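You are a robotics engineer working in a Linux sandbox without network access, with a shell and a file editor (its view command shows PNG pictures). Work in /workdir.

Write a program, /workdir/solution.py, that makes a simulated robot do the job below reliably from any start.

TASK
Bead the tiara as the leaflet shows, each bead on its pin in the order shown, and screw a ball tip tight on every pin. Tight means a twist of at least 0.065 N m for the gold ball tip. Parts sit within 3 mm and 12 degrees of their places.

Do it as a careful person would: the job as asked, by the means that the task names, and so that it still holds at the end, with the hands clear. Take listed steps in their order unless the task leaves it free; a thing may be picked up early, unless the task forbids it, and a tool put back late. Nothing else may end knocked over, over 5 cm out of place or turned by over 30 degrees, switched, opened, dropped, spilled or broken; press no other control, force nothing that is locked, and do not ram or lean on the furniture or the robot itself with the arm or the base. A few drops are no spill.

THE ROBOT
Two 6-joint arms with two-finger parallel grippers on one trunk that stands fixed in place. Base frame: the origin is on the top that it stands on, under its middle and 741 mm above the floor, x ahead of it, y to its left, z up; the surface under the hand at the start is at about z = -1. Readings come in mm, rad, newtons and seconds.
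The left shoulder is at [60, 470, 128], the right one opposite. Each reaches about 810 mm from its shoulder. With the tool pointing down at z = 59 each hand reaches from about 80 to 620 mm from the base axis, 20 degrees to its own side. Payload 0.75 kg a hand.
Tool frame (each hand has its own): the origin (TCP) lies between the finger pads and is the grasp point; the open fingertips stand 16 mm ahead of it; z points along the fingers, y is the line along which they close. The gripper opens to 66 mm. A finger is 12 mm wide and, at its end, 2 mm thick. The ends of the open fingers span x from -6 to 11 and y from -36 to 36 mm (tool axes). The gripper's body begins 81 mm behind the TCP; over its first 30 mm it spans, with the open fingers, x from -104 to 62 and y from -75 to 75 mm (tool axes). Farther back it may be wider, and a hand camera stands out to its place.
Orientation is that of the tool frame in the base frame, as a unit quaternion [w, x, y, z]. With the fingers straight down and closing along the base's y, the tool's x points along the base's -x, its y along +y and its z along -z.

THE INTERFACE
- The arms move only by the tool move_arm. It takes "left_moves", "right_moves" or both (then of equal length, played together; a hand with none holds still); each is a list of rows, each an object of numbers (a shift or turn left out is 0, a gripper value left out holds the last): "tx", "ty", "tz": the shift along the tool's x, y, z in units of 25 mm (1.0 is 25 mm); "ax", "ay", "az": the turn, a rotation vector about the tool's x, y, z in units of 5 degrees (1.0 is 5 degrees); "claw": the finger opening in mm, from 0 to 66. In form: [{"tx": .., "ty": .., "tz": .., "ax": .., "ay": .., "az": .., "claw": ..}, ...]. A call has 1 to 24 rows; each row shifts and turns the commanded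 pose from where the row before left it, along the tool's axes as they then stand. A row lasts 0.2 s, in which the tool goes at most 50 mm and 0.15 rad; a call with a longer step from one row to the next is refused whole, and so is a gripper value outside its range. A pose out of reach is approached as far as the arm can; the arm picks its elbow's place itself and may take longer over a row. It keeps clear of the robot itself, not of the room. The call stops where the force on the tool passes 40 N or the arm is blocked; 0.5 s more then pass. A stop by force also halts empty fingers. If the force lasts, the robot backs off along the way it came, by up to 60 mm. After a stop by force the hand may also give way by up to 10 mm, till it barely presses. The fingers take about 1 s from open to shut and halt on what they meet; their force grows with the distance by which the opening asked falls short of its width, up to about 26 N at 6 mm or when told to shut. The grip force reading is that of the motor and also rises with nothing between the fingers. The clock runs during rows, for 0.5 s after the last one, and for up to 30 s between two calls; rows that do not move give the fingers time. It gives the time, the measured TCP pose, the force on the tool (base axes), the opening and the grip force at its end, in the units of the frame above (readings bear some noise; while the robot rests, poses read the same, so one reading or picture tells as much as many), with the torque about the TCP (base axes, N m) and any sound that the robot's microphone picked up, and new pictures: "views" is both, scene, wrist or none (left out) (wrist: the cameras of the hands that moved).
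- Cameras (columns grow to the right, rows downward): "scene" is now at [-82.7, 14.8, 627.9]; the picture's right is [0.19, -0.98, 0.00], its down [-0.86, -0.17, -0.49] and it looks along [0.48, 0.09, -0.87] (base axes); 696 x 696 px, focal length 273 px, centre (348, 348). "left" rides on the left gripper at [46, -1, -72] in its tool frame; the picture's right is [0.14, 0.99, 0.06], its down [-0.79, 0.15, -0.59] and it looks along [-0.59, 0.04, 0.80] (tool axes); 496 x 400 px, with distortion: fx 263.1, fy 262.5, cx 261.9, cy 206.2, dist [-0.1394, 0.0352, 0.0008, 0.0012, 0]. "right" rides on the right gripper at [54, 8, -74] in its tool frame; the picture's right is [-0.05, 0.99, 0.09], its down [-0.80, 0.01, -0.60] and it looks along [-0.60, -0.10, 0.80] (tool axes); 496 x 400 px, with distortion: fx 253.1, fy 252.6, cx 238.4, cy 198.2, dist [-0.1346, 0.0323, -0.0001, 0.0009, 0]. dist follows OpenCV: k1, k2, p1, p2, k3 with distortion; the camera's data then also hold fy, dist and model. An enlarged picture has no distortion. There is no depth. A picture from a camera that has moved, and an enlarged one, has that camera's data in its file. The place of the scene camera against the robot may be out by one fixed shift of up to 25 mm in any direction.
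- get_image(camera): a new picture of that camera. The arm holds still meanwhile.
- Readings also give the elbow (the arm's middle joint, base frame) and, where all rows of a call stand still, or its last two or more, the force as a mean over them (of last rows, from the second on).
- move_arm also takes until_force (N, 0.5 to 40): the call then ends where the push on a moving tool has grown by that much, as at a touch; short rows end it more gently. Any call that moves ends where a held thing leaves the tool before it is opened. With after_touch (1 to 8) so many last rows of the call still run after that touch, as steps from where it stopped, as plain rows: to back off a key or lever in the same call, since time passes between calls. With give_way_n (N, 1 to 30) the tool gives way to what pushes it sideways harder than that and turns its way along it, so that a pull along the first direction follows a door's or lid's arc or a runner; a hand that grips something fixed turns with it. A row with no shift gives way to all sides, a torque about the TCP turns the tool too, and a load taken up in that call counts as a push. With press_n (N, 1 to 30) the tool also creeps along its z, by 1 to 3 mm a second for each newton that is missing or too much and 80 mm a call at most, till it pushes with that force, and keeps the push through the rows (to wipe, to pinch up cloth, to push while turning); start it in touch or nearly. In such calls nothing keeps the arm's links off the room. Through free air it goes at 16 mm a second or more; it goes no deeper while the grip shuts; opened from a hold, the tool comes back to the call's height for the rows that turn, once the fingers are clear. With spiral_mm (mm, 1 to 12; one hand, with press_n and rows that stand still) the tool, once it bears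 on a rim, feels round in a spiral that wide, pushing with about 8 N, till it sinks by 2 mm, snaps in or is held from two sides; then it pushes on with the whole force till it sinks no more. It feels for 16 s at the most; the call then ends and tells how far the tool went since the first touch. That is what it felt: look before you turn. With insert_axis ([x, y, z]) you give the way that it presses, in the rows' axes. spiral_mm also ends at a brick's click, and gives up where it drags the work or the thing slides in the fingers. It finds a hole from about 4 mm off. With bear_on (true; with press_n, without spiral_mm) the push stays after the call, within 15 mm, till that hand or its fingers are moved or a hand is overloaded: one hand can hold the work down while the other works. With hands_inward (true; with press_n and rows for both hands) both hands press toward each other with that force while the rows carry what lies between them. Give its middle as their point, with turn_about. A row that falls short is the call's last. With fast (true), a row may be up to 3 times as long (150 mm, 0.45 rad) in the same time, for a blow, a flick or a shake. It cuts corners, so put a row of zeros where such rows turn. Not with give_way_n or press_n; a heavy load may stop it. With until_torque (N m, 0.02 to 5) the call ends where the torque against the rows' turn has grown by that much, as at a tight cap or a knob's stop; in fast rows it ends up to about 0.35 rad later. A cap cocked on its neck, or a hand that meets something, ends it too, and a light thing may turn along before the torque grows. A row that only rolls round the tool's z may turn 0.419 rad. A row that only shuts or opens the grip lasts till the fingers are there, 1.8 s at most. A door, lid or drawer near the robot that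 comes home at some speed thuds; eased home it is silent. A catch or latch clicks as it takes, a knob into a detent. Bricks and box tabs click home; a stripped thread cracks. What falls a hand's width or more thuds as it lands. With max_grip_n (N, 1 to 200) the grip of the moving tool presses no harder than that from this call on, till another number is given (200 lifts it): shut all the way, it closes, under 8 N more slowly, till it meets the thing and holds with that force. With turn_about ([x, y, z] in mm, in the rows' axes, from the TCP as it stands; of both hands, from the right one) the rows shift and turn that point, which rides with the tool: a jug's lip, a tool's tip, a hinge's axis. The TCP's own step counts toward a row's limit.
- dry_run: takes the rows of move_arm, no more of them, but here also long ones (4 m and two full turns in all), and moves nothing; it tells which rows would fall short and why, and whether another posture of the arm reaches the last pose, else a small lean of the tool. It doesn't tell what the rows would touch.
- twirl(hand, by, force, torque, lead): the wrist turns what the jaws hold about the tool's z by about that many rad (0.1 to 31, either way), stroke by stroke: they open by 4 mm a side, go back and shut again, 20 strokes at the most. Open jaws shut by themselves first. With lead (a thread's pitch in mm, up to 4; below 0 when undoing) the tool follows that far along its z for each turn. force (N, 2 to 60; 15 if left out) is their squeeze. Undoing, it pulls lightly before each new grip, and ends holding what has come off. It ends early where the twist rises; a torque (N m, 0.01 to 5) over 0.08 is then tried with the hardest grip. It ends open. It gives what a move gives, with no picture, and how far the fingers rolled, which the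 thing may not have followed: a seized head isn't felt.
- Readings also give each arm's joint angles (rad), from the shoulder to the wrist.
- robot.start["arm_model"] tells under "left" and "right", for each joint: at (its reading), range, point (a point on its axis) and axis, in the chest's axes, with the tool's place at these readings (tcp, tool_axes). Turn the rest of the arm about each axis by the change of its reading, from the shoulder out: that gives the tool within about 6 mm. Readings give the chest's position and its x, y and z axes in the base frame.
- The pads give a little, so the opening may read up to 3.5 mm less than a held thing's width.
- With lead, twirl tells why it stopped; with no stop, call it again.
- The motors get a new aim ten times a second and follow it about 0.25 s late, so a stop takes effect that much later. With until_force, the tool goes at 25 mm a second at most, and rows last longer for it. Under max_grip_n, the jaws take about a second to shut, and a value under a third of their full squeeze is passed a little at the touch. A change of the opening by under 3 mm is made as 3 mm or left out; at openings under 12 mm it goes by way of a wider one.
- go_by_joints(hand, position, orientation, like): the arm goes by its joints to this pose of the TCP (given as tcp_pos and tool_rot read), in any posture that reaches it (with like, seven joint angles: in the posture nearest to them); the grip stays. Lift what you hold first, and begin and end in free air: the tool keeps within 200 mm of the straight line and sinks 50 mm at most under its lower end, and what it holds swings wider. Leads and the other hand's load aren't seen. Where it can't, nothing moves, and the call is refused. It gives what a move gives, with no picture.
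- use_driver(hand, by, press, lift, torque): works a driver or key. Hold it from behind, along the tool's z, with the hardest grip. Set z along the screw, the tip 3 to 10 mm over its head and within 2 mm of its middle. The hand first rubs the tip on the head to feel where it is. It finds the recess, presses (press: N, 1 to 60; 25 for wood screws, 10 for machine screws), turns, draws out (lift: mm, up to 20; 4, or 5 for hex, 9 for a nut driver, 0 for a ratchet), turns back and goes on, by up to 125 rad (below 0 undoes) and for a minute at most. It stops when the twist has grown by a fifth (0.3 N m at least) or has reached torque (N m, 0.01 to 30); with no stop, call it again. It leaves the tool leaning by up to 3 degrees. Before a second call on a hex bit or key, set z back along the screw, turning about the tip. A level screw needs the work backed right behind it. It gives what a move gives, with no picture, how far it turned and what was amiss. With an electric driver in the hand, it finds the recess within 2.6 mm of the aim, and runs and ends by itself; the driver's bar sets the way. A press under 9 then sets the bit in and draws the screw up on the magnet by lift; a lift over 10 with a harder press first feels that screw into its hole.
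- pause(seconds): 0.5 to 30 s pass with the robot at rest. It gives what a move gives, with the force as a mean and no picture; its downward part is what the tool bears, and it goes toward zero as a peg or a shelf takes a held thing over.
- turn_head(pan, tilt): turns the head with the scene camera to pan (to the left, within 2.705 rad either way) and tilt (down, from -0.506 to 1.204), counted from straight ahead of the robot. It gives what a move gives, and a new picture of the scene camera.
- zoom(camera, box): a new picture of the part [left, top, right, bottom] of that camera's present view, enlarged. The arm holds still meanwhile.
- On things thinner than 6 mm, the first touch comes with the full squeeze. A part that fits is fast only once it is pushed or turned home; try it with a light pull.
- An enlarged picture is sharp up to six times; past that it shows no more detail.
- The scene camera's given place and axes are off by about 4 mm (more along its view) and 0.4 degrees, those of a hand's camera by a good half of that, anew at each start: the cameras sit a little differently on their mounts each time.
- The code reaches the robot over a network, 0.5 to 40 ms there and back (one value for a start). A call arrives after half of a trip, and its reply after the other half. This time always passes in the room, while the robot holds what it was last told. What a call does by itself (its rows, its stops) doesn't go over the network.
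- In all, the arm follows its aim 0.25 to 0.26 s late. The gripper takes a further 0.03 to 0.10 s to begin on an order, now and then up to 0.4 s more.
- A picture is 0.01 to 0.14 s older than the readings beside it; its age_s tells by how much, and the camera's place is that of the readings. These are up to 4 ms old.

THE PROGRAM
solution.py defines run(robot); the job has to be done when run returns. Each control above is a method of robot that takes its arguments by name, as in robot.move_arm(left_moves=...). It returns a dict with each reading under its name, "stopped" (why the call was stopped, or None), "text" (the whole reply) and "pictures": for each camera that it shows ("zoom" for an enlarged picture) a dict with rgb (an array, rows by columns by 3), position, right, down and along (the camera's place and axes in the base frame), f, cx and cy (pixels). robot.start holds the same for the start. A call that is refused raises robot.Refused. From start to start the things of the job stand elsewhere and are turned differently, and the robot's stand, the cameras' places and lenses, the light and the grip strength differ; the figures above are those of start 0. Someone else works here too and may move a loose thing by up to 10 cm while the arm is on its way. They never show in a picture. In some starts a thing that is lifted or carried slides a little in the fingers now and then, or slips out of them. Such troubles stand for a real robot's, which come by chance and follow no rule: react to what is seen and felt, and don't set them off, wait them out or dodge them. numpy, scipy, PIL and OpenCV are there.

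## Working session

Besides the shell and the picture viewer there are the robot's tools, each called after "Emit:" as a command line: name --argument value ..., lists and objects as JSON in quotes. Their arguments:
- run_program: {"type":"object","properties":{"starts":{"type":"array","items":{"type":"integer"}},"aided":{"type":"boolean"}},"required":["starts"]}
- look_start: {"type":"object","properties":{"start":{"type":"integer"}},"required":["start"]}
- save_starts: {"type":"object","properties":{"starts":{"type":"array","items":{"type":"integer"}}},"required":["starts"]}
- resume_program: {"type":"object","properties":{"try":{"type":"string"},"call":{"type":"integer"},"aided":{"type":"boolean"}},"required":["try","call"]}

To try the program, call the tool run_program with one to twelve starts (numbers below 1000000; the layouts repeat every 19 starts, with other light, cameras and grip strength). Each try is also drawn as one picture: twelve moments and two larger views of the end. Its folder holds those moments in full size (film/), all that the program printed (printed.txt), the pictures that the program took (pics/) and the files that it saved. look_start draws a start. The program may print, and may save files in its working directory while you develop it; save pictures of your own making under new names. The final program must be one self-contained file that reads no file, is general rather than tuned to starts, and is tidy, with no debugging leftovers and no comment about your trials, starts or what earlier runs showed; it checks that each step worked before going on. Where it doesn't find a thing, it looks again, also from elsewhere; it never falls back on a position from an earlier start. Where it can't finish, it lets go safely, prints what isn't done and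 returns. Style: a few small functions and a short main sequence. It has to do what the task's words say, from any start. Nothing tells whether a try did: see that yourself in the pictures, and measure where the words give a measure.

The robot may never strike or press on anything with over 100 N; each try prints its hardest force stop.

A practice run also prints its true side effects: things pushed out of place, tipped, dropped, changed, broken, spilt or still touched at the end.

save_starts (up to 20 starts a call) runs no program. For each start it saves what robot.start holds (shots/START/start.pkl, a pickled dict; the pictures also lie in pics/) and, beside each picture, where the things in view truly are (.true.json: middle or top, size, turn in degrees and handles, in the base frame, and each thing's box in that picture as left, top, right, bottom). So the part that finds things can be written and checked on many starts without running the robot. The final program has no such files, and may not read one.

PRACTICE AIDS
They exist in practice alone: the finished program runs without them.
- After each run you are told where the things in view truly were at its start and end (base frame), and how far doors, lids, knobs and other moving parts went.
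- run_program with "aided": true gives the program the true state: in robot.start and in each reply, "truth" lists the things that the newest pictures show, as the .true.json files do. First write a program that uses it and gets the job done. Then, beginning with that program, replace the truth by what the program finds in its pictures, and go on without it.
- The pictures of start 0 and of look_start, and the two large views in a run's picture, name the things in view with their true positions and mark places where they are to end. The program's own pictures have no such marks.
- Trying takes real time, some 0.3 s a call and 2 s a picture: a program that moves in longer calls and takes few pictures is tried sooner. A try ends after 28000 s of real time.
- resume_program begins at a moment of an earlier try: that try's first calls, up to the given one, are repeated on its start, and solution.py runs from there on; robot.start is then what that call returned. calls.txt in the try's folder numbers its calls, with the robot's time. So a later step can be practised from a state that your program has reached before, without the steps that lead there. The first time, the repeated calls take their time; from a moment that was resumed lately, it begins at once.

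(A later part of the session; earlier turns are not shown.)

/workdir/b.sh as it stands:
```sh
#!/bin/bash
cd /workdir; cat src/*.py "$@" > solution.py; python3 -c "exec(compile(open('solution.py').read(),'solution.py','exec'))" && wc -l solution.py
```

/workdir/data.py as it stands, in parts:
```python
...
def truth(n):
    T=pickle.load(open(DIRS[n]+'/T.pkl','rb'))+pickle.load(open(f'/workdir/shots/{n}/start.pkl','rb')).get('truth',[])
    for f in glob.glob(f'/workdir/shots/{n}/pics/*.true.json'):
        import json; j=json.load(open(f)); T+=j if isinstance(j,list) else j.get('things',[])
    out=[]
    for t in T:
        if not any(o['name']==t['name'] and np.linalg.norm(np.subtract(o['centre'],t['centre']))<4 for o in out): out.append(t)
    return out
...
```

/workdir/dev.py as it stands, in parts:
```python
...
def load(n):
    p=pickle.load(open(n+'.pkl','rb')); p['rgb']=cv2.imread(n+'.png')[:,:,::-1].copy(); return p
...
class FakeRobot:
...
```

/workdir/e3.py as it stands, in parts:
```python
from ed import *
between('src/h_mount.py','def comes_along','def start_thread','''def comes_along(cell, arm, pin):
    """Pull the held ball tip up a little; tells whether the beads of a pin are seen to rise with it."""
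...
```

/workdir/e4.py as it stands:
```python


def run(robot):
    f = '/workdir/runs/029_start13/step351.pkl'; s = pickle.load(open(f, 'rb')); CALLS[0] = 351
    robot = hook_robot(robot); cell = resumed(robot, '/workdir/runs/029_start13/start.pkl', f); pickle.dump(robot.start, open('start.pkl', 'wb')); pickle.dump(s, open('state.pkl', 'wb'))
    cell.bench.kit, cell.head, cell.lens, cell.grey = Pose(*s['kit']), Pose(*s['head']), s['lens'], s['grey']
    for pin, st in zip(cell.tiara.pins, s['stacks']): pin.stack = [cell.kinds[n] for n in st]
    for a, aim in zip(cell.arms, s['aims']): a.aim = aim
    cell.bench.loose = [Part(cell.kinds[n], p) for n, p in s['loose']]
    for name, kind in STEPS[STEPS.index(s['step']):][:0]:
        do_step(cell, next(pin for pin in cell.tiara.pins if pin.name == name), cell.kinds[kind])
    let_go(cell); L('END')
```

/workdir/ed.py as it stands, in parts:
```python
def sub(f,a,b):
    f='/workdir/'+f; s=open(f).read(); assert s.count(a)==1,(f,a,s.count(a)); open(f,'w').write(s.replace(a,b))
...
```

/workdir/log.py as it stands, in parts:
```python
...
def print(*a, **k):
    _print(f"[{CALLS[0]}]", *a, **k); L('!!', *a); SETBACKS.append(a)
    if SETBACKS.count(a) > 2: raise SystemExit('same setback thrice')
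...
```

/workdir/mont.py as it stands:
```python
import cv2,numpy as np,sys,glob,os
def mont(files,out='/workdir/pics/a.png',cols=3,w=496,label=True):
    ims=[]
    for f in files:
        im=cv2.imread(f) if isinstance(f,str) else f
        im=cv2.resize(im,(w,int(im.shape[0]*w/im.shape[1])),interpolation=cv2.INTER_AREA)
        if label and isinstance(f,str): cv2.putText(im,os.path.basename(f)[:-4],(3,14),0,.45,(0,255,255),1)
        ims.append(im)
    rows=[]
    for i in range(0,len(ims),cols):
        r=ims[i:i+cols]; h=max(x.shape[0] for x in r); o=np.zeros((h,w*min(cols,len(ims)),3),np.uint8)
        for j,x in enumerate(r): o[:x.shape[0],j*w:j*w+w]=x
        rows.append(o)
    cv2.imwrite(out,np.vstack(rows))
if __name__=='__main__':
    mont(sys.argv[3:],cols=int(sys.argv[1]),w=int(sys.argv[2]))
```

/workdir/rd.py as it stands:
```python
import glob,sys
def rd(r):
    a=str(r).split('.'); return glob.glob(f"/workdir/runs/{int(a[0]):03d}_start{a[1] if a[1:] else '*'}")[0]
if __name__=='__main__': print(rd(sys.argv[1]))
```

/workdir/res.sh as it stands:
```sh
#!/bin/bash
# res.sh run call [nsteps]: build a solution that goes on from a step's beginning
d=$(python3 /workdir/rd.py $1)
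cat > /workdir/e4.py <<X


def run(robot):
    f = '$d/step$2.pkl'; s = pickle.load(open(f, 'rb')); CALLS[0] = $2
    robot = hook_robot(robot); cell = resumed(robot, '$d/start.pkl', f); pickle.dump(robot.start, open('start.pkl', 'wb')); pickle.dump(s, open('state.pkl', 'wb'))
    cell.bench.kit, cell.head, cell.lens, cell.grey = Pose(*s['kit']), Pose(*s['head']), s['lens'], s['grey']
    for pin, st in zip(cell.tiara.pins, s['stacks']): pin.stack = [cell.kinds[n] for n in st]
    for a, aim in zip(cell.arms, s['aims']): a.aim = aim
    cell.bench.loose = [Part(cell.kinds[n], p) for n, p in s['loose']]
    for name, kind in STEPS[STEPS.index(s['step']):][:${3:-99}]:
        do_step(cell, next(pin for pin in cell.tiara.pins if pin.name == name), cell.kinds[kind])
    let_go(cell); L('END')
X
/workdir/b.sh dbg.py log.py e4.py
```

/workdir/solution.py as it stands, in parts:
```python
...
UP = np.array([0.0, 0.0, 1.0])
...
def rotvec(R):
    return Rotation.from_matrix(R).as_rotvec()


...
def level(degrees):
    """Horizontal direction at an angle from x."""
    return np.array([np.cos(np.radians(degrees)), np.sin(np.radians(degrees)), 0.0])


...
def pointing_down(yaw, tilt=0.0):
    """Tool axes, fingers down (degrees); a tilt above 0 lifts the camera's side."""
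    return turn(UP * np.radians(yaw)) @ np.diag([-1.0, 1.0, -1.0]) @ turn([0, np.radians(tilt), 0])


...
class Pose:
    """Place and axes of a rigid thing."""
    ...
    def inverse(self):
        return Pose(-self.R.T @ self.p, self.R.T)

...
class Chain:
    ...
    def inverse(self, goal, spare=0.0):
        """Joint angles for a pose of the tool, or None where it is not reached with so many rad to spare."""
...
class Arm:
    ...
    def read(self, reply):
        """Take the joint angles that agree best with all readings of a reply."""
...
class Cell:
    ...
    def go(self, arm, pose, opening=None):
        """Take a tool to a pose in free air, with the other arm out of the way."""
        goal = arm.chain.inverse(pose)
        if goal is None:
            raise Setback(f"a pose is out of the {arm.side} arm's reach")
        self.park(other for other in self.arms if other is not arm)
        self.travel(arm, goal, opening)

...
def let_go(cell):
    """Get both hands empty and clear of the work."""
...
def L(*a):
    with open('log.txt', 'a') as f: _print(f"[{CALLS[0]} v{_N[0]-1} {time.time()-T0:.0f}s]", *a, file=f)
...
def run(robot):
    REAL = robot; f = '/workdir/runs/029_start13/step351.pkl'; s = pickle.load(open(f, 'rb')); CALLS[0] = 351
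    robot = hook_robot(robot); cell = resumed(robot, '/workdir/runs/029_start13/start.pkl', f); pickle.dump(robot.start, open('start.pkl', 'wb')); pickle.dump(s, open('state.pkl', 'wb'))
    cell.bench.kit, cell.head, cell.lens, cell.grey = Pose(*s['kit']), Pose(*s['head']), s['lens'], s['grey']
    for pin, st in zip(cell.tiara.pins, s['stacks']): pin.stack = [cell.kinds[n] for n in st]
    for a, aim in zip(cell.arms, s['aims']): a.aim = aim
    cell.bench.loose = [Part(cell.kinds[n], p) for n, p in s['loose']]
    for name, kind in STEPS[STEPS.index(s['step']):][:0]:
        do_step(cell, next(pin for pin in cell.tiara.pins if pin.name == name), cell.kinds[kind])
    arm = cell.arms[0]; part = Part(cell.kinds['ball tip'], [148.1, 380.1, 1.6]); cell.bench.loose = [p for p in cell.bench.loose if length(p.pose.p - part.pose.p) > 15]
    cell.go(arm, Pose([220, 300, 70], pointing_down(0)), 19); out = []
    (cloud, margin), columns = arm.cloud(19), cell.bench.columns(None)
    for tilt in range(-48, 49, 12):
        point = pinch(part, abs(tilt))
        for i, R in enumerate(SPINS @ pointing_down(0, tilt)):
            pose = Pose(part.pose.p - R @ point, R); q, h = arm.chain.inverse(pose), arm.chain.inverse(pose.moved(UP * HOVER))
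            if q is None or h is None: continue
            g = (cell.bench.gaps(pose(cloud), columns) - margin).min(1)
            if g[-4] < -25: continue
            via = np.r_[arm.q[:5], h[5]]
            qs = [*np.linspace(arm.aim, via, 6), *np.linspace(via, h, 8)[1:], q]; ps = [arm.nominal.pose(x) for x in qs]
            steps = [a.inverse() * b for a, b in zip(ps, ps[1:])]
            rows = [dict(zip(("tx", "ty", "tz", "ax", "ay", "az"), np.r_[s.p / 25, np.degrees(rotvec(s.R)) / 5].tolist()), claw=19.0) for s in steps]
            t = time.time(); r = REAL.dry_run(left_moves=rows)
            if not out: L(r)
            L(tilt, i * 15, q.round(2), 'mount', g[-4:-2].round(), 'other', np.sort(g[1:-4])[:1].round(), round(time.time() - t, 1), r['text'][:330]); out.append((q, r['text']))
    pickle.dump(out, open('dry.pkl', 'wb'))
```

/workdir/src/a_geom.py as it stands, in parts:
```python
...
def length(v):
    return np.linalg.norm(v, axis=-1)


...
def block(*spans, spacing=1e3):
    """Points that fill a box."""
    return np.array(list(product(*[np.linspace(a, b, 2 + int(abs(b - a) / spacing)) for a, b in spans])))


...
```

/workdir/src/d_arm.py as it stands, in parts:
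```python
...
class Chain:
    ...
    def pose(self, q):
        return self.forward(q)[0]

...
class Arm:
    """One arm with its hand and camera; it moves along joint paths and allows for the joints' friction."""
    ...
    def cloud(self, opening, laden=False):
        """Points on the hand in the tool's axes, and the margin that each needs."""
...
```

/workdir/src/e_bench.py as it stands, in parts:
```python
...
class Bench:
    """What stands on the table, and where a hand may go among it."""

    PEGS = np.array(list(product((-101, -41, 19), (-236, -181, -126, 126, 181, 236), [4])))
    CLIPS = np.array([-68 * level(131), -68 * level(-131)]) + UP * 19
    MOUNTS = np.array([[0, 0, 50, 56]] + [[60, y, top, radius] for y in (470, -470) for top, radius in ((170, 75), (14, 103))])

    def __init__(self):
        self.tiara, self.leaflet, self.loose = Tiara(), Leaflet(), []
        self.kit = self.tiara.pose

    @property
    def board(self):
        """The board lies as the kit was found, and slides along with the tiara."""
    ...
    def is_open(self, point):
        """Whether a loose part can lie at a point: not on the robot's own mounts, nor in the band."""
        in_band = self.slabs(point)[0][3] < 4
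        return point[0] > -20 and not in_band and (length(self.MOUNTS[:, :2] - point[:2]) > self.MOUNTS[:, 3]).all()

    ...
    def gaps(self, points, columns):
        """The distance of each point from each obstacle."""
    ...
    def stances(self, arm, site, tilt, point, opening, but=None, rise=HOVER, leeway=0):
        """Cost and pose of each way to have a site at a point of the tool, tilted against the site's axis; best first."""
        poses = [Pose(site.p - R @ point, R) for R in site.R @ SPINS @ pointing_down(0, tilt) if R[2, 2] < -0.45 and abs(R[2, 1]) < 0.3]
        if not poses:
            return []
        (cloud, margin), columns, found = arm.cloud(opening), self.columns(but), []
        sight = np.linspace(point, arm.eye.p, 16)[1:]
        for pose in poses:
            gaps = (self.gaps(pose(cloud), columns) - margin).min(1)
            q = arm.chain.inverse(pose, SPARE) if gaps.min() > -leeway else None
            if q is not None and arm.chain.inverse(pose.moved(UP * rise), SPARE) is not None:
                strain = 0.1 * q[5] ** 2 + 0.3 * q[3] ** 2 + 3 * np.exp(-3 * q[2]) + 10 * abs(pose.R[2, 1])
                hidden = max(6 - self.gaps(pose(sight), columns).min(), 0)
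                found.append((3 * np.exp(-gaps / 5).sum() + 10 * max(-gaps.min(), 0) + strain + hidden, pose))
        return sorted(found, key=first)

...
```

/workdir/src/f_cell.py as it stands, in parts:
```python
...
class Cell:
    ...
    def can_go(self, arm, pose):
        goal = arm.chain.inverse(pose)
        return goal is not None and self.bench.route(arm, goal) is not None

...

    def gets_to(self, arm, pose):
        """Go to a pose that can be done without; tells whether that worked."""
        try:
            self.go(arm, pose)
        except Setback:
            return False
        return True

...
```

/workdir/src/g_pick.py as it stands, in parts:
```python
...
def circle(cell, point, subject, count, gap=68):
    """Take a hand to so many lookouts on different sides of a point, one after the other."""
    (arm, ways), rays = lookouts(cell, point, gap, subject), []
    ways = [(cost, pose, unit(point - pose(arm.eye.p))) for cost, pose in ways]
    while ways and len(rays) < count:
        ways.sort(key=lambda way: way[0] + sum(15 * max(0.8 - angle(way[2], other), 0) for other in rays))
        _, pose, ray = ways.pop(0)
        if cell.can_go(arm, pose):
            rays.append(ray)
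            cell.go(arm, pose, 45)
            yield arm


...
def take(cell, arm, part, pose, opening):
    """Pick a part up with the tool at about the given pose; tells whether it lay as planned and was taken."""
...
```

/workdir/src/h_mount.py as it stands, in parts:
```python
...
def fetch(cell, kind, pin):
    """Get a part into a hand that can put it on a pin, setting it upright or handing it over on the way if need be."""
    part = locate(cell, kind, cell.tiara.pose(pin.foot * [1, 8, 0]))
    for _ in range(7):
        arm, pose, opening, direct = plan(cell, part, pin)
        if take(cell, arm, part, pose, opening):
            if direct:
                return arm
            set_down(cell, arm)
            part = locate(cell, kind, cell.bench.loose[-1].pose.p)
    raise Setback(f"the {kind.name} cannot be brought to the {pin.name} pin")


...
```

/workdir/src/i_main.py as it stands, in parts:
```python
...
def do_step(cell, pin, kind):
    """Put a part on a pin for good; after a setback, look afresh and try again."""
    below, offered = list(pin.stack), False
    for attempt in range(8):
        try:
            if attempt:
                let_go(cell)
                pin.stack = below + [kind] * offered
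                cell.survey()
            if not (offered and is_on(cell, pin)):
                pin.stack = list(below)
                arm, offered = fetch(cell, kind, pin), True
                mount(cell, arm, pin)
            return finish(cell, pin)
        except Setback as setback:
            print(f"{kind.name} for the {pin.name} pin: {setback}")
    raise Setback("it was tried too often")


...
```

```bash
cd /workdir; sed -E 's/ +/ /g; s/\[ /[/g; s/^\[[^]]*\]//; s/left hand out of reach, approached as far as the arm can/OOR/; s/the arm would meet the robot.s body/BODY/g' runs/031_start13/log.txt | cut -c1-290
```

```text
 {'stopped': None, 'text': "left hand would fall short: row 11, 12, 13 (row 11: BODY; short by 8.0 mm and 0.157 rad; no clear posture reaches the last pose from here; it does with the tool turned by [0.436, -0.07, 0.262] rad about the base axes)", 'left hand would fall short': "row 11, 12,
 -48 45 [1.66 0.08 2.67 -0.52 1.13 2.86] mount [115. 116.] other [-6.] 0.1 left hand would fall short: row 11, 12, 13 (row 11: BODY; short by 8.0 mm and 0.157 rad; no clear posture reaches the last pose from here; it does with the tool turned by [0.436, -0.07, 0.262] rad about the base axe
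 -48 60 [1.51 0.13 2.59 -0.43 1.18 2.88] mount [74. 72.] other [-7.] 0.1 left hand would fall short: row 12, 13 (row 12: BODY; short by 8.0 mm and 0.14 rad; no clear posture reaches the last pose from here; it does with the tool turned by [0.227, 0.017, 0.14] rad about the base axes)
 -48 75 [1.36 0.17 2.52 -0.34 1.23 2.92] mount [68. 54.] other [-8.] 0.1 left hand would fall short: row 13 (row 13: BODY; short by 18.0 mm and 0.017 rad; no clear posture reaches the last pose from here; it does with the tool turned by [-0.14, 0.175, 0.14] rad about the base axes)
 -48 90 [1.21 0.2 2.46 -0.25 1.27 2.96] mount [68. 54.] other [-5.] 0.3 every row is in reach
 -48 180 [0.34 0.2 2.46 0.29 1.26 -2.98] mount [41. 57.] other [-5.] 0.1 every row is in reach
 -48 195 [0.2 0.17 2.52 0.38 1.22 -2.94] mount [43. 58.] other [-4.] 0.1 left hand would fall short: row 13 (row 13: BODY; short by 21.0 mm and 0.052 rad; no clear posture reaches the last pose from here; it does with the tool turned by [0.175, 0.052, -0.192] rad about the base axes)
 -48 210 [0.05 0.13 2.6 0.47 1.17 -2.91] mount [42. 61.] other [-2.] 0.2 left hand would fall short: row 12, 13 (row 12: BODY; short by 11.0 mm and 0.227 rad; no clear posture reaches the last pose from here; it does with the tool turned by [0.314, 0.175, -0.384] rad about the base axes)
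 -36 60 [1.42 -0.06 2.67 -0.4 1.06 2.76] mount [102. 90.] other [-5.] 0.1 left hand would fall short: row 12, 13 (row 12: BODY; short by 14.0 mm and 0.175 rad; no clear posture reaches the last pose from here; it does with the tool turned by [0.209, 0.384, 0.297] rad about the base axes)
 -36 75 [1.29 -0.01 2.61 -0.32 1.1 2.83] mount [92. 89.] other [-3.] 0.1 left hand would fall short: row 12, 13 (row 12: BODY; short by 6.0 mm and 0.052 rad; no clear posture reaches the last pose from here; it does with the tool turned by [0.052, 0.209, 0.14] rad about the base axes)
 -36 90 [1.16 0.02 2.56 -0.23 1.13 2.9 ] mount [96. 89.] other [-1.] 0.1 every row is in reach
 -36 105 [1.04 0.05 2.52 -0.15 1.16 2.98] mount [92. 89.] other [-2.] 0.1 every row is in reach
 -36 165 [0.52 0.05 2.52 0.19 1.16 -3. ] mount [124. 121.] other [-5.] 0.1 every row is in reach
 -36 180 [0.39 0.02 2.56 0.27 1.13 -2.92] mount [46. 49.] other [-5.] 0.1 left hand would fall short: row 12, 13 (row 12: BODY; short by 3.0 mm and 0.035 rad; no clear posture reaches the last pose from here; it does with the tool turned by [0.209, 0.0, -0.14] rad about the base axes)
 -36 195 [0.27 -0.02 2.61 0.35 1.1 -2.85] mount [52. 58.] other [-3.] 0.1 left hand would fall short: row 12, 13 (row 12: BODY; short by 11.0 mm and 0.122 rad; no clear posture reaches the last pose from here; it does with the tool turned by [0.209, 0.052, -0.14] rad about the base axes)
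 -36 210 [0.14 -0.06 2.67 0.44 1.06 -2.78] mount [60. 60.] other [-2.] 0.1 left hand would fall short: row 11, 12, 13 (row 11: BODY; short by 6.0 mm and 0.087 rad; no clear posture reaches the last pose from here; it does with the tool turned by [0.367, 0.209, -0.297] rad about the base ax
 -24 90 [1.09 -0.16 2.66 -0.2 1. 2.8 ] mount [103. 127.] other [1.] 0.1 left hand would fall short: row 12, 13 (row 12: BODY; short by 7.0 mm and 0.035 rad; no clear posture reaches the last pose from here; it does with the tool turned by [0.0, 0.244, 0.105] rad about the base axes)
 -24 105 [0.99 -0.13 2.63 -0.13 1.02 2.91] mount [105. 103.] other [-1.] 0.1 every row is in reach
 -24 165 [0.57 -0.14 2.63 0.16 1.02 -2.93] mount [126. 123.] other [-4.] 0.1 left hand would fall short: row 12, 13 (row 12: BODY; short by 5.0 mm and 0.035 rad; no clear posture reaches the last pose from here; it does with the tool turned by [0.227, -0.07, -0.105] rad about the base axes
 -24 180 [0.47 -0.16 2.66 0.24 1. -2.82] mount [57. 39.] other [-3.] 0.1 left hand would fall short: row 12, 13 (row 12: BODY; short by 13.0 mm and 0.087 rad; no clear posture reaches the last pose from here; it does with the tool turned by [0.175, 0.192, -0.07] rad about the base axes)
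 24 0 [0.46 -0.13 2.65 0.23 0.99 0.31] mount [30. 37.] other [-3.] 0.1 left hand would fall short: row 12 (row 12: BODY; short by 9.0 mm and 0.052 rad; no clear posture reaches the last pose from here; it does with the tool turned by [0.0, 0.262, 0.0] rad about the base axes)
 24 270 [1.1 -0.13 2.64 -0.2 0.99 -0.33] mount [73. 74.] other [-0.] 0.1 left hand would fall short: row 12, 13 (row 12: BODY; short by 4.0 mm and 0.017 rad; no clear posture reaches the last pose from here; it does with the tool turned by [0.0, 0.244, 0.105] rad about the base axes)
 24 285 [1. -0.11 2.61 -0.12 1.01 -0.22] mount [73. 75.] other [-2.] 0.1 every row is in reach
 24 300 [0.89 -0.09 2.6 -0.05 1.02 -0.11] mount [98. 99.] other [-3.] 0.1 every row is in reach
 24 315 [0.78 -0.09 2.59 0.02 1.03 -0.01] mount [101. 98.] other [-3.] 0.1 every row is in reach
 24 330 [0.67 -0.09 2.6 0.09 1.02 0.1 ] mount [115. 112.] other [-4.] 0.1 every row is in reach
 24 345 [0.56 -0.11 2.62 0.16 1.01 0.2 ] mount [125. 122.] other [-4.] 0.1 every row is in reach
 36 0 [0.39 0.05 2.55 0.27 1.12 0.21] mount [15. 48.] other [-5.] 0.1 every row is in reach
 36 15 [0.25 0.01 2.6 0.35 1.09 0.28] mount [20. 58.] other [-3.] 0.1 left hand would fall short: row 12 (row 12: BODY; short by 7.0 mm and 0.087 rad; no clear posture reaches the last pose from here; it does with the tool turned by [-0.07, 0.244, 0.0] rad about the base axes)
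 36 30 [0.12 -0.04 2.66 0.43 1.05 0.34] mount [57. 60.] other [-2.] 0.1 left hand would fall short: row 11, 12, 13 (row 11: BODY; short by 7.0 mm and 0.087 rad; no clear posture reaches the last pose from here; it does with the tool turned by [0.07, 0.471, -0.227] rad about the base axes)
 36 240 [1.44 -0.03 2.66 -0.4 1.05 -0.36] mount [90. 87.] other [-5.] 0.1 left hand would fall short: row 12, 13 (row 12: BODY; short by 12.0 mm and 0.157 rad; no clear posture reaches the last pose from here; it does with the tool turned by [0.209, 0.384, 0.297] rad about the base axes)
 36 255 [1.3 0.01 2.59 -0.31 1.09 -0.3 ] mount [59. 60.] other [-4.] 0.1 left hand would fall short: row 12, 13 (row 12: BODY; short by 3.0 mm and 0.035 rad; no clear posture reaches the last pose from here; it does with the tool turned by [0.052, 0.209, 0.14] rad about the base axes)
 36 270 [1.17 0.05 2.54 -0.23 1.12 -0.23] mount [56. 57.] other [-3.] 0.1 every row is in reach
 36 285 [1.04 0.07 2.51 -0.15 1.15 -0.16] mount [58. 60.] other [-3.] 0.1 every row is in reach
 36 300 [0.91 0.09 2.48 -0.06 1.17 -0.09] mount [90. 87.] other [-5.] 0.1 every row is in reach
 36 315 [0.78 0.09 2.48 0.02 1.17 -0.01] mount [121. 118.] other [-5.] 0.1 every row is in reach
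 36 330 [0.65 0.09 2.48 0.1 1.17 0.07] mount [106. 103.] other [-5.] 0.1 every row is in reach
 36 345 [0.52 0.07 2.51 0.18 1.15 0.14] mount [124. 121.] other [-5.] 0.1 every row is in reach
 48 0 [0.34 0.22 2.45 0.28 1.25 0.15] mount [-4. 57.] other [-12.] 0.1 every row is in reach
 48 15 [0.19 0.19 2.51 0.37 1.21 0.19] mount [15. 58.] other [-4.] 0.1 left hand would fall short: row 13 (row 13: BODY; short by 15.0 mm and 0.0 rad; another posture of the arm reaches the last pose)
 48 30 [0.03 0.15 2.58 0.46 1.16 0.22] mount [40. 61.] other [-2.] 0.1 left hand would fall short: row 12, 13 (row 12: BODY; short by 9.0 mm and 0.227 rad; no clear posture reaches the last pose from here; it does with the tool turned by [0.017, 0.227, -0.14] rad about the base axes)
 48 45 [-0.12 0.11 2.67 0.55 1.11 0.24] mount [47. 63.] other [-1.] 0.1 left hand would fall short: row 11, 12, 13 (row 11: BODY; short by 12.0 mm and 0.227 rad; no clear posture reaches the last pose from here; it does with the tool turned by [-0.087, 0.436, -0.279] rad about the base axe
 48 225 [1.68 0.11 2.66 -0.51 1.11 -0.26] mount [114. 115.] other [-16.] 0.1 left hand would fall short: row 11, 12, 13 (row 11: BODY; short by 9.0 mm and 0.157 rad; no clear posture reaches the last pose from here; it does with the tool turned by [0.262, 0.262, 0.384] rad about the base a
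 48 240 [1.52 0.16 2.58 -0.42 1.17 -0.24] mount [73. 67.] other [-26.] 0.1 left hand would fall short: row 12, 13 (row 12: BODY; short by 6.0 mm and 0.122 rad; no clear posture reaches the last pose from here; it does with the tool turned by [0.087, 0.157, 0.192] rad about the base axes)
 48 255 [1.37 0.2 2.5 -0.33 1.22 -0.21] mount [51. 49.] other [-26.] 0.1 every row is in reach
 48 270 [1.22 0.23 2.45 -0.24 1.26 -0.17] mount [48. 78.] other [-26.] 0.1 every row is in reach
 48 285 [1.07 0.25 2.4 -0.16 1.29 -0.12] mount [51. 49.] other [-26.] 0.1 every row is in reach
 48 300 [0.92 0.26 2.38 -0.07 1.31 -0.07] mount [72. 67.] other [-26.] 0.1 every row is in reach
 48 315 [0.78 0.27 2.37 0.02 1.32 -0.01] mount [113. 115.] other [-26.] 0.1 every row is in reach
 48 330 [0.63 0.26 2.38 0.11 1.31 0.05] mount [101. 98.] other [-26.] 0.1 every row is in reach
 48 345 [0.49 0.25 2.41 0.2 1.29 0.1 ] mount [124. 121.] other [-19.] 0.1 every row is in reach
```

```bash
cd /workdir && cat > t1.py <<'E'
from dev import *
r=FakeRobot('runs/029_start13/start.pkl'); a=Arm(r,'left'); out=pickle.load(open('runs/031_start13/dry.pkl','rb'))
rail=block((-24, 27), (-76, 76), (-64, -100), spacing=5); mot=block((-104, -45), (-25, 25), (-86, -145), spacing=10); wr=block((-36, 36), (-36, 36), (-115, -235), spacing=10); cam=a.eye(block((-14, 14), (-14, 14), (-28, 2), spacing=16))
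rows=[]
for q,t in out:
    P=a.nominal.pose(q); o=[]
    for s in (rail,mot,wr,cam):
        p=P(s)-[60,470,0]; d=length(p[:,:2]); o+=[round(d.min()),round(p[d.argmin(),2])]
    rows.append((o[0],'ok ' if 'every' in t else 'BAD',o,q.round(2)))
for r in sorted(rows,key=first): print(*r[1:])
E
python3 t1.py
```

```text
BAD [61, 68, 99, 141, 110, 112, 142, 33] [ 1.66  0.08  2.67 -0.52  1.13  2.86]
BAD [62, 66, 145, 28, 113, 107, 114, 118] [ 1.68  0.11  2.66 -0.51  1.11 -0.26]
BAD [63, 65, 145, 28, 113, 107, 109, 90] [-0.12  0.11  2.67  0.55  1.11  0.24]
BAD [70, 73, 97, 146, 112, 123, 160, 50] [ 0.14 -0.06  2.67  0.44  1.06 -2.78]
BAD [71, 74, 95, 137, 112, 123, 157, 52] [ 1.42 -0.06  2.67 -0.4   1.06  2.76]
BAD [73, 71, 161, 49, 116, 119, 108, 91] [ 0.12 -0.04  2.66  0.43  1.05  0.34]
BAD [73, 72, 161, 50, 116, 119, 112, 119] [ 1.44 -0.03  2.66 -0.4   1.05 -0.36]
BAD [82, 67, 101, 141, 129, 111, 166, 31] [ 0.05  0.13  2.6   0.47  1.17 -2.91]
BAD [83, 68, 100, 141, 130, 112, 163, 33] [ 1.51  0.13  2.59 -0.43  1.18  2.88]
BAD [84, 64, 167, 28, 132, 107, 114, 90] [0.03 0.15 2.58 0.46 1.16 0.22]
BAD [85, 66, 168, 28, 133, 107, 119, 89] [ 1.52  0.16  2.58 -0.42  1.17 -0.24]
BAD [90, 73, 90, 138, 126, 123, 176, 50] [ 0.27 -0.02  2.61  0.35  1.1  -2.85]
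BAD [92, 75, 88, 137, 127, 123, 174, 52] [ 1.29 -0.01  2.61 -0.32  1.1   2.83]
BAD [93, 71, 180, 49, 131, 119, 108, 121] [0.25 0.01 2.6  0.35 1.09 0.28]
BAD [94, 76, 72, 128, 116, 128, 178, 66] [ 0.47 -0.16  2.66  0.24  1.   -2.82]
BAD [94, 72, 180, 50, 131, 119, 111, 119] [ 1.3   0.01  2.59 -0.31  1.09 -0.3 ]
BAD [97, 77, 69, 128, 116, 129, 176, 68] [ 1.09 -0.16  2.66 -0.2   1.    2.8 ]
BAD [98, 75, 184, 68, 121, 126, 93, 117] [ 0.46 -0.13  2.65  0.23  0.99  0.31]
BAD [100, 76, 185, 69, 122, 126, 95, 115] [ 1.1  -0.13  2.64 -0.2   0.99 -0.33]
BAD [104, 67, 104, 141, 147, 111, 183, 31] [ 0.2   0.17  2.52  0.38  1.22 -2.94]
BAD [106, 68, 103, 141, 148, 112, 181, 33] [ 1.36  0.17  2.52 -0.34  1.23  2.92]
BAD [106, 64, 187, 28, 151, 107, 120, 90] [0.19 0.19 2.51 0.37 1.21 0.19]
ok  [108, 66, 187, 28, 152, 107, 123, 89] [ 1.37  0.2   2.5  -0.33  1.22 -0.21]
BAD [110, 73, 86, 138, 140, 123, 189, 50] [ 0.39  0.02  2.56  0.27  1.13 -2.92]
ok  [113, 75, 85, 137, 140, 123, 188, 52] [ 1.16  0.02  2.56 -0.23  1.13  2.9 ]
ok  [113, 71, 196, 49, 144, 119, 110, 121] [0.39 0.05 2.55 0.27 1.12 0.21]
BAD [114, 76, 63, 128, 126, 128, 187, 66] [ 0.57 -0.14  2.63  0.16  1.02 -2.93]
ok  [115, 73, 197, 50, 145, 119, 111, 120] [ 1.17  0.05  2.54 -0.23  1.12 -0.23]
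ok  [116, 77, 62, 128, 127, 129, 187, 68] [ 0.99 -0.13  2.63 -0.13  1.02  2.91]
ok  [117, 75, 196, 68, 132, 126, 90, 117] [ 0.56 -0.11  2.62  0.16  1.01  0.2 ]
ok  [119, 76, 197, 69, 132, 126, 91, 115] [ 1.   -0.11  2.61 -0.12  1.01 -0.22]
ok  [125, 67, 108, 141, 162, 111, 197, 31] [ 0.34  0.2   2.46  0.29  1.26 -2.98]
ok  [127, 69, 107, 141, 163, 112, 196, 33] [ 1.21  0.2   2.46 -0.25  1.27  2.96]
ok  [127, 64, 203, 28, 167, 106, 126, 90] [0.34 0.22 2.45 0.28 1.25 0.15]
ok  [130, 73, 86, 137, 152, 123, 199, 50] [ 0.52  0.05  2.52  0.19  1.16 -3.  ]
ok  [130, 75, 205, 68, 141, 126, 91, 117] [ 0.67 -0.09  2.6   0.09  1.02  0.1 ]
ok  [130, 66, 204, 28, 168, 107, 128, 89] [ 1.22  0.23  2.45 -0.24  1.26 -0.17]
ok  [131, 76, 206, 69, 142, 126, 91, 116] [ 0.89 -0.09  2.6  -0.05  1.02 -0.11]
ok  [132, 75, 86, 137, 153, 123, 199, 52] [ 1.04  0.05  2.52 -0.15  1.16  2.98]
ok  [133, 71, 209, 49, 157, 119, 112, 121] [0.52 0.07 2.51 0.18 1.15 0.14]
ok  [135, 76, 210, 69, 146, 126, 93, 116] [ 0.78 -0.09  2.59  0.02  1.03 -0.01]
ok  [135, 73, 209, 50, 158, 119, 113, 120] [ 1.04  0.07  2.51 -0.15  1.15 -0.16]
ok  [146, 72, 218, 49, 167, 119, 116, 121] [0.65 0.09 2.48 0.1  1.17 0.07]
ok  [147, 72, 219, 50, 168, 119, 115, 120] [ 0.91  0.09  2.48 -0.06  1.17 -0.09]
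ok  [147, 64, 217, 28, 180, 106, 131, 90] [0.49 0.25 2.41 0.2  1.29 0.1 ]
ok  [149, 66, 217, 28, 181, 107, 132, 89] [ 1.07  0.25  2.4  -0.16  1.29 -0.12]
ok  [151, 72, 222, 50, 172, 119, 118, 120] [ 0.78  0.09  2.48  0.02  1.17 -0.01]
ok  [160, 65, 226, 28, 191, 106, 136, 90] [0.63 0.26 2.38 0.11 1.31 0.05]
ok  [161, 65, 227, 28, 192, 107, 136, 89] [ 0.92  0.26  2.38 -0.07  1.31 -0.07]
ok  [165, 65, 231, 28, 196, 107, 139, 89] [ 0.78  0.27  2.37  0.02  1.32 -0.01]
```

```bash
cd /workdir && ./res.sh 29 351 0 && python3 - <<'E'
s=open('solution.py').read()
s=s.replace("    let_go(cell); L('END')","""    arm = cell.arms[0]; cell.go(arm, Pose([200, 250, 100], pointing_down(0)), 25); out = []; rng = np.random.default_rng(0)
    while len(out) < 300:
        pole = len(out) % 2
        c, d = (np.zeros(3), level(rng.uniform(-20, 90))) if pole else (np.array([60, 470, 0]), level(rng.uniform(-100, -10)))
        R = pointing_down(rng.uniform(0, 360), rng.choice([0, 0, 15, -15, 30, -30, 45, -45])); z = rng.choice([8, 8, 20, 40, 70, 120])
        qs = []
        for r in np.linspace(220, 40, 18) if pole else np.linspace(290, 110, 18):
            q = arm.nominal.inverse(Pose(c + d * r + UP * z, R))
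            if q is None or qs and abs(q - qs[-1]).max() > 1: break
            qs.append(q)
        if len(qs) < 8: continue
        qs = [*np.linspace(arm.aim, qs[0], 8), *qs[1:]]; ps = [arm.nominal.pose(x) for x in qs]
        steps = [a.inverse() * b for a, b in zip(ps, ps[1:])]
        rows = [dict(zip(("tx", "ty", "tz", "ax", "ay", "az"), np.r_[s.p / 25, np.degrees(rotvec(s.R)) / 5].tolist())) for s in steps]
        out.append((pole, qs, REAL.dry_run(left_moves=rows)['text']))
    pickle.dump(out, open('dry.pkl', 'wb'))""").replace("    f = '/workdir/runs","    REAL = robot; f = '/workdir/runs")
open('solution.py','w').write(s)
E
```

```text
1592 solution.py
```

Emit:
resume_program --try "029_start13" --call 351 --aided true

```text
start 13: the program ran to its end; ended at 694 s after 302 calls; force stops 0; side effects: none; picture: runs/032_start13/film.png
truly, at the start (base frame, mm): large purple bead middle [159.0, 233.0, 12.0], turned 23.0 degrees; white bead middle [67.0, 196.0, 9.0], turned 158.0 degrees; red bead middle [124.0, 181.0, 11.0], turned -102.0 degrees; long blue bead middle [129.0, 29.0, 10.0], turned 52.0 degrees; red bead middle [96.0, 61.0, 11.0], turned -36.0 degrees; white bead middle [269.0, -179.0, 9.0], turned -100.0 degrees; red bead middle [239.0, -123.0, 11.0], turned 21.0 degrees; white bead middle [247.0, 204.0, 9.0], turned 177.0 degrees; long blue bead middle [47.0, 240.0, -1.0], turned -134.0 degrees; long blue bead middle [219.0, 403.0, -2.0], turned 46.0 degrees; gold ball tip middle [336.0, 366.0, -1.0], turned -90.0 degrees; gold ball tip middle [307.0, -67.0, 10.0], turned 147.0 degrees; gold ball tip middle [45.0, 289.0, -1.0], turned -103.0 degrees; gold ball tip middle [116.0, -167.0, 10.0], turned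 138.0 degrees; gold ball tip middle [153.0, 381.0, -1.0], turned -31.0 degrees; green bead middle [103.0, 321.0, 11.0], turned -87.0 degrees
truly, at the end (base frame, mm): large purple bead middle [146.0, 88.0, 31.0], turned 25.0 degrees; red bead middle [155.0, 126.0, 30.0], turned -179.0 degrees; long blue bead middle [192.0, 28.0, 31.0], turned 112.0 degrees; red bead middle [145.0, 89.0, 62.0], turned -126.0 degrees; white bead middle [159.0, 51.0, 44.0], turned -54.0 degrees; red bead middle [159.0, 51.0, 30.0], turned 57.0 degrees; white bead middle [155.0, 127.0, 44.0], turned 99.0 degrees; long blue bead middle [146.0, 89.0, 79.0], turned -53.0 degrees; long blue bead middle [185.0, 154.0, 31.0], turned 157.0 degrees; gold ball tip middle [336.0, 366.0, -1.0], turned -90.0 degrees; gold ball tip middle [307.0, -67.0, 10.0], turned 147.0 degrees; gold ball tip middle [45.0, 289.0, -1.0], turned -103.0 degrees; gold ball tip middle [116.0, -167.0, 10.0], turned 138.0 degrees; gold ball tip middle [153.0, 381.0, -1.0], turned -31.0 degrees; green bead middle [103.0, 321.0, 11.0], turned -87.0 degrees; tiara band middle [197.0, 91.0, 48.0], turned -87.0 degrees
```

```bash
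cd /workdir && cat > t1.py <<'E'
from dev import *
import re
r=FakeRobot('runs/029_start13/start.pkl'); a=Arm(r,'left'); out=pickle.load(open('runs/032_start13/dry.pkl','rb'))
b=Bench(); cl,m=a.cloud(25); b.tiara.pose=b.kit=Pose([900,0,-100]); b.leaflet.pose=Pose([2000,0,0])
res={0:[],1:[]}; why=set()
for pole,qs,t in out:
    g=re.search(r'\(row (\d+): ([^;]*);',t)
    if g: why.add(g[2])
    k=int(g[1]) if g else len(qs)-1
    if k<8 or g and 'body' not in g[2]: continue
    P=a.nominal.pose(qs[k])(cl); G=b.gaps(P,b.MOUNTS)-m; i,j=np.unravel_index(G.argmin(),G.shape)
    res[pole].append((round(G.min()),bool(g),int(i),cl[j].round(),P[j].round()))
print(why)
for p in (0,1):
    print('pole',p,'bad',sorted([x[0] for x in res[p] if x[1]])[::-1][:40],'ok',sorted([x[0] for x in res[p] if not x[1]])[:10])
    for x in sorted([x for x in res[p] if x[1]],key=first)[::-1][:8]: print(*x)
E
python3 t1.py
```

```text
{"the arm would meet the robot's body"}
pole 0 bad [27, 24, 24, 23, 22, 17, 16, 14, 14, 13, 13, 12, 9, 9, 9, 8, 7, 6, 6, 6, 5, 4, 4, 4, 3, 3, 1, 0, -1, -1, -1, -3, -3, -3, -3, -4, -7, -7, -7, -8] ok [-23, -22, -22, -22, -21, -21, -20, -19, -18, -17]
27 True 8 [-104.  -25.  -86.] [137. 400. 204.]
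24 True 8 [  10.  -76. -100.] [ 50. 363. 108.]
24 True 8 [  8. -14.  15.] [ 74. 372.  65.]
23 True 8 [ -24.   76. -100.] [125. 386. 108.]
22 True 8 [ -24.   76. -100.] [161. 442. 108.]
17 True 8 [-24. -76. -64.] [154. 441.  76.]
16 True 8 [ 27. -76. -64.] [ 28. 379.  77.]
14 True 9 [-2. 14. 15.] [132. 383.  28.]
pole 1 bad [-6, -9, -9, -10, -13, -13, -13, -14, -15, -15, -15, -15, -16, -16, -16, -16, -16, -17, -17, -17, -17, -17, -17, -17, -18, -18, -18, -18, -19, -19, -20, -20, -20, -20, -21, -21, -21, -21, -22, -22] ok [-44, -40, -38, -36, -33, -28, -13, -3, 12, 17]
-6 True 7 [-2. 14. 15.] [15. 28. 61.]
-9 True 8 [ 17. -33. -30.] [30. 40. 41.]
-9 True 7 [ 81. -11. -85.] [ 10.  22. 184.]
-10 True 7 [  9. -16.  10.] [ 4. 30. 69.]
-13 True 7 [ -7. -76. -64.] [15. 26. 72.]
-13 True 7 [ -2. -14.  15.] [22. -1. 61.]
-13 True 8 [-12.  27. -15.] [15. 43. 39.]
-14 True 7 [ -65.   25. -145.] [-12.  39. 153.]
```

```bash
cd /workdir && python3 - <<'E'
from ed import *
sub('src/e_bench.py','((170, 75), (14, 103))','((170, 75), (120, 112))')
sub('src/e_bench.py','''        self.kit = self.tiara.pose

''','''        self.kit, self.shunned = self.tiara.pose, []

''')
sub('src/e_bench.py','> self.MOUNTS[:, 3]).all()','> 0.9 * self.MOUNTS[:, 3]).all()')
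sub('src/e_bench.py','''        if not poses:
            return []
''','''        poses = [pose for pose in poses if not any(length(pose.p - bad.p) < 6 and length(rotvec(pose.R @ bad.R.T)) < 0.15 for bad in self.shunned)]
        if not poses:
            return []
''')
sub('src/h_mount.py','''        if take(cell, arm, part, pose, opening):
            if direct:
                return arm
            set_down''','''        try:
            taken = take(cell, arm, part, pose, opening)
        except Setback:
            cell.bench.shunned.append(pose)
            raise
        if taken and direct:
            return arm
        if taken:
            set_down''')
sub('src/i_main.py','below, offered = list(pin.stack), False','below, offered, cell.bench.shunned = list(pin.stack), False, []')
sub('src/g_pick.py','''        if cell.can_go(arm, pose):
            rays.append(ray)
            cell.go(arm, pose, 45)
''','''        if cell.gets_to(arm, pose, 45):
            rays.append(ray)
''')
sub('src/f_cell.py','''    def gets_to(self, arm, pose):''','''    def gets_to(self, arm, pose, opening=None):''')
sub('src/f_cell.py','''            self.go(arm, pose)
        except''','''            self.go(arm, pose, opening)
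        except''')
E
cat > t1.py <<'E'
from data import *
for n in range(19):
    print(n,sorted((round(min(length(np.array(t['centre'][:2])-[60,y]) for y in (470,-470))),t['name'][-9:]) for t in truth(n) if 'tiara' not in t['name'])[:2],end=' ')
E
python3 t1.py; (timeout 550 python3 sim.py 13 | cut -c1-1500) & (timeout 550 python3 sim.py 18 9 3 14| cut -c1-1500); wait
```

```text
0 [(220, 'hite bead'), (264, 'reen bead')] 1 [(205, 'reen bead'), (223, 'hite bead')] 2 [(200, 'red bead'), (255, ' ball tip')] 3 [(145, 'rple bead'), (201, ' ball tip')] 4 [(277, ' ball tip'), (298, 'reen bead')] 5 [(235, 'reen bead'), (309, 'red bead')] 6 [(245, 'red bead'), (257, ' ball tip')] 7 [(233, 'reen bead'), (235, ' ball tip')] 8 [(223, 'hite bead'), (261, 'reen bead')] 9 [(244, 'llow bead'), (260, 'red bead')] 10 [(257, ' ball tip'), (288, 'reen bead')] 11 [(232, 'red bead'), (240, ' ball tip')] 12 [(251, 'reen bead'), (268, ' ball tip')] 13 [(129, ' ball tip'), (155, 'reen bead')] 14 [(207, 'hite bead'), (225, ' ball tip')] 15 [(267, 'reen bead'), (299, 'red bead')] 16 [(237, 'red bead'), (306, 'llow bead')] 17 [(241, 'rple bead'), (282, 'llow bead')] 18 [(146, 'blue bead'), (208, 'reen bead')] == layout 13 [213.51  91.53   3.  ] 0.98 17 25
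purp:L-0(14) | blue:<sf-1,4> <sf-1,4> <sf-1,4> LX54(4) down[210,80,19;90] <sf4,4> R-66(3) down[230,60,22;8] <sf4,4> L-0(11) 23s | red :L-0(13) | red :<sf4,4> <sf1,3> R0(13) 8s | blue:RX-102(9) down[210,80,19;90] <sf4,4> L-54(2) | whit:<sf4,4> R0(13) | whit:L0(13) | whit:L0(13) | red :L0(6) | blue:L-72(2) down[210,80,22;16] L-0(14) | ball:L36(-2n) down[210,80,19;0] L-0(13) arc90 | ball:<sf4,4> <sf3,4> R0(13) arc75 | ball:R0(11) arc270 | ball:<sf4,4> <sf0,3> LX47(7) <sf2,4> down[210,80,19;84] L42(12) down[210,80,19;0] L-0(8) arc270 43s | ball:LX6(1) down[210,80,19;84] <sf4,4> R-66(1) down[230,60,20;8] <sf4,4> L0(9) arc270 13s
time 125
== layout 18 [236.94  53.49   3.  ] 0.95 17 30
purp:R0(14) | blue:L54(2) down[230,60,21;8] L0(11) | red :L0(12) | red :R-0(14) | blue:L-54(5) | whit:L0(10) | whit:L-0(10) | whit:L-0(11) | red :L-0(12) | blue:L-54(4) | ball:<sf-5,4> L66(6) <sf-1,4> down[210,60,20;16] L24(13) down[230,60,19;0] L0(13) arc60 13s | ball:R-0(12) arc75 | ball:R0(12) arc270 | ball:L-0(7) arc270 | ball:R0(9) arc270
time 46
== layout 9 [293.3  -67.83   5.02] 1.02 16 44
purp:L0(15) | blue:L-54(9) | red :L-18(12) | red :R0(12) | blue:R-72(1) down[210,20,11;16] R0(15) | whit:R0(8) | whit:R-0(13) | whit:L0(7) | red :R0(13) | blue:L54(9) | ball:L-0(9) arc75 | ball:R0(10) arc90 | ball:R0(5) arc270 | ball:L0(13) arc270 | ball:L-24(13) down[290,-40,20;0] R0(7) arc270
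time 30
== layout 3 [262.6  -23.12  11.05] 1.04 16 37
purp:R-36(4) down[270,-20,22;0] R-0(16) | blue:L-54(8) | red :L-0(8) | red :R-0(16) | blue:R-54(9) | whit:R0(11) | whit:R0(13) | whit:R0(13) | red :L0(14) | blue:L42(29) | ball:L-0(14) arc75 | ball:R0(3) arc75 | ball:R0(14) arc270 | ball:<sf-20,4> L0(13) arc270 | ball:L0(14) arc270
time 26
== layout 14 [314.74 -66.77   1.72] 1.05 16 37
purp:R-6(6) | blue:L-60(9) | red :R0(13) | red :R-0(9) | blue:R-54(10) | whit:R0(14) | whit:R-0(7) | whit:L0(6) | red :R0(4) | blue:R-48(12) | ball:L-0(14) arc90 | ball:R0(11) arc75 | ball:R0(16) arc270 | ball:<sf-15,4> <sf-1,4> <sf-1,4> L-90(3) down[310,-40,20;84] R-54(12) down[310,-40,21;0] R-0(9) arc270 | ball:L0(14) down[310,-40,21;0] R-0(4) arc270
time 30
```

```bash
cd /workdir && ./res.sh 29 351
```

```text
1597 solution.py
```

Emit:
resume_program --try "029_start13" --call 351 --aided true

```text
start 13: the program ran to its end; ended at 1404 s after 456 calls; force stops 0; side effects: none; picture: runs/033_start13/film.png
truly, at the start (base frame, mm): large purple bead middle [159.0, 233.0, 12.0], turned 23.0 degrees; white bead middle [67.0, 196.0, 9.0], turned 158.0 degrees; red bead middle [124.0, 181.0, 11.0], turned -102.0 degrees; long blue bead middle [129.0, 29.0, 10.0], turned 52.0 degrees; red bead middle [96.0, 61.0, 11.0], turned -36.0 degrees; white bead middle [269.0, -179.0, 9.0], turned -100.0 degrees; red bead middle [239.0, -123.0, 11.0], turned 21.0 degrees; white bead middle [247.0, 204.0, 9.0], turned 177.0 degrees; long blue bead middle [47.0, 240.0, -1.0], turned -134.0 degrees; long blue bead middle [219.0, 403.0, -2.0], turned 46.0 degrees; gold ball tip middle [336.0, 366.0, -1.0], turned -90.0 degrees; gold ball tip middle [307.0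, -67.0, 10.0], turned 147.0 degrees; gold ball tip middle [45.0, 289.0, -1.0], turned -103.0 degrees; gold ball tip middle [116.0, -167.0, 10.0], turned 138.0 degrees; gold ball tip middle [153.0, 381.0, -1.0], turned -31.0 degrees; green bead middle [103.0, 321.0, 11.0], turned -87.0 degrees
truly, at the end (base frame, mm): large purple bead middle [145.0, 89.0, 31.0], turned 22.0 degrees; white bead middle [145.0, 89.0, 47.0], turned 164.0 degrees; red bead middle [156.0, 127.0, 30.0], turned 179.0 degrees; red bead middle [145.0, 89.0, 62.0], turned -129.0 degrees; red bead middle [158.0, 51.0, 30.0], turned 55.0 degrees; white bead middle [156.0, 127.0, 44.0], turned 96.0 degrees; long blue bead middle [145.0, 89.0, 79.0], turned -58.0 degrees; long blue bead middle [186.0, 152.0, 31.0], turned 150.0 degrees; gold ball tip middle [186.0, 153.0, 48.0], turned -6.0 degrees; gold ball tip middle [189.0, 27.0, 48.0], turned -11.0 degrees; gold ball tip middle [145.0, 89.0, 96.0], turned -70.0 degrees; gold ball tip middle [158.0, 51.0, 58.0], turned 2.0 degrees; gold ball tip middle [156.0, 127.0, 58.0], turned 0.0 degrees; green bead middle [103.0, 320.0, 11.0], turned -87.0 degrees; tiara band middle [197.0, 90.0, 48.0], turned -89.0 degrees; yellow bead middle [184.0, -146.0, 9.0], turned -87.0 degrees
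```

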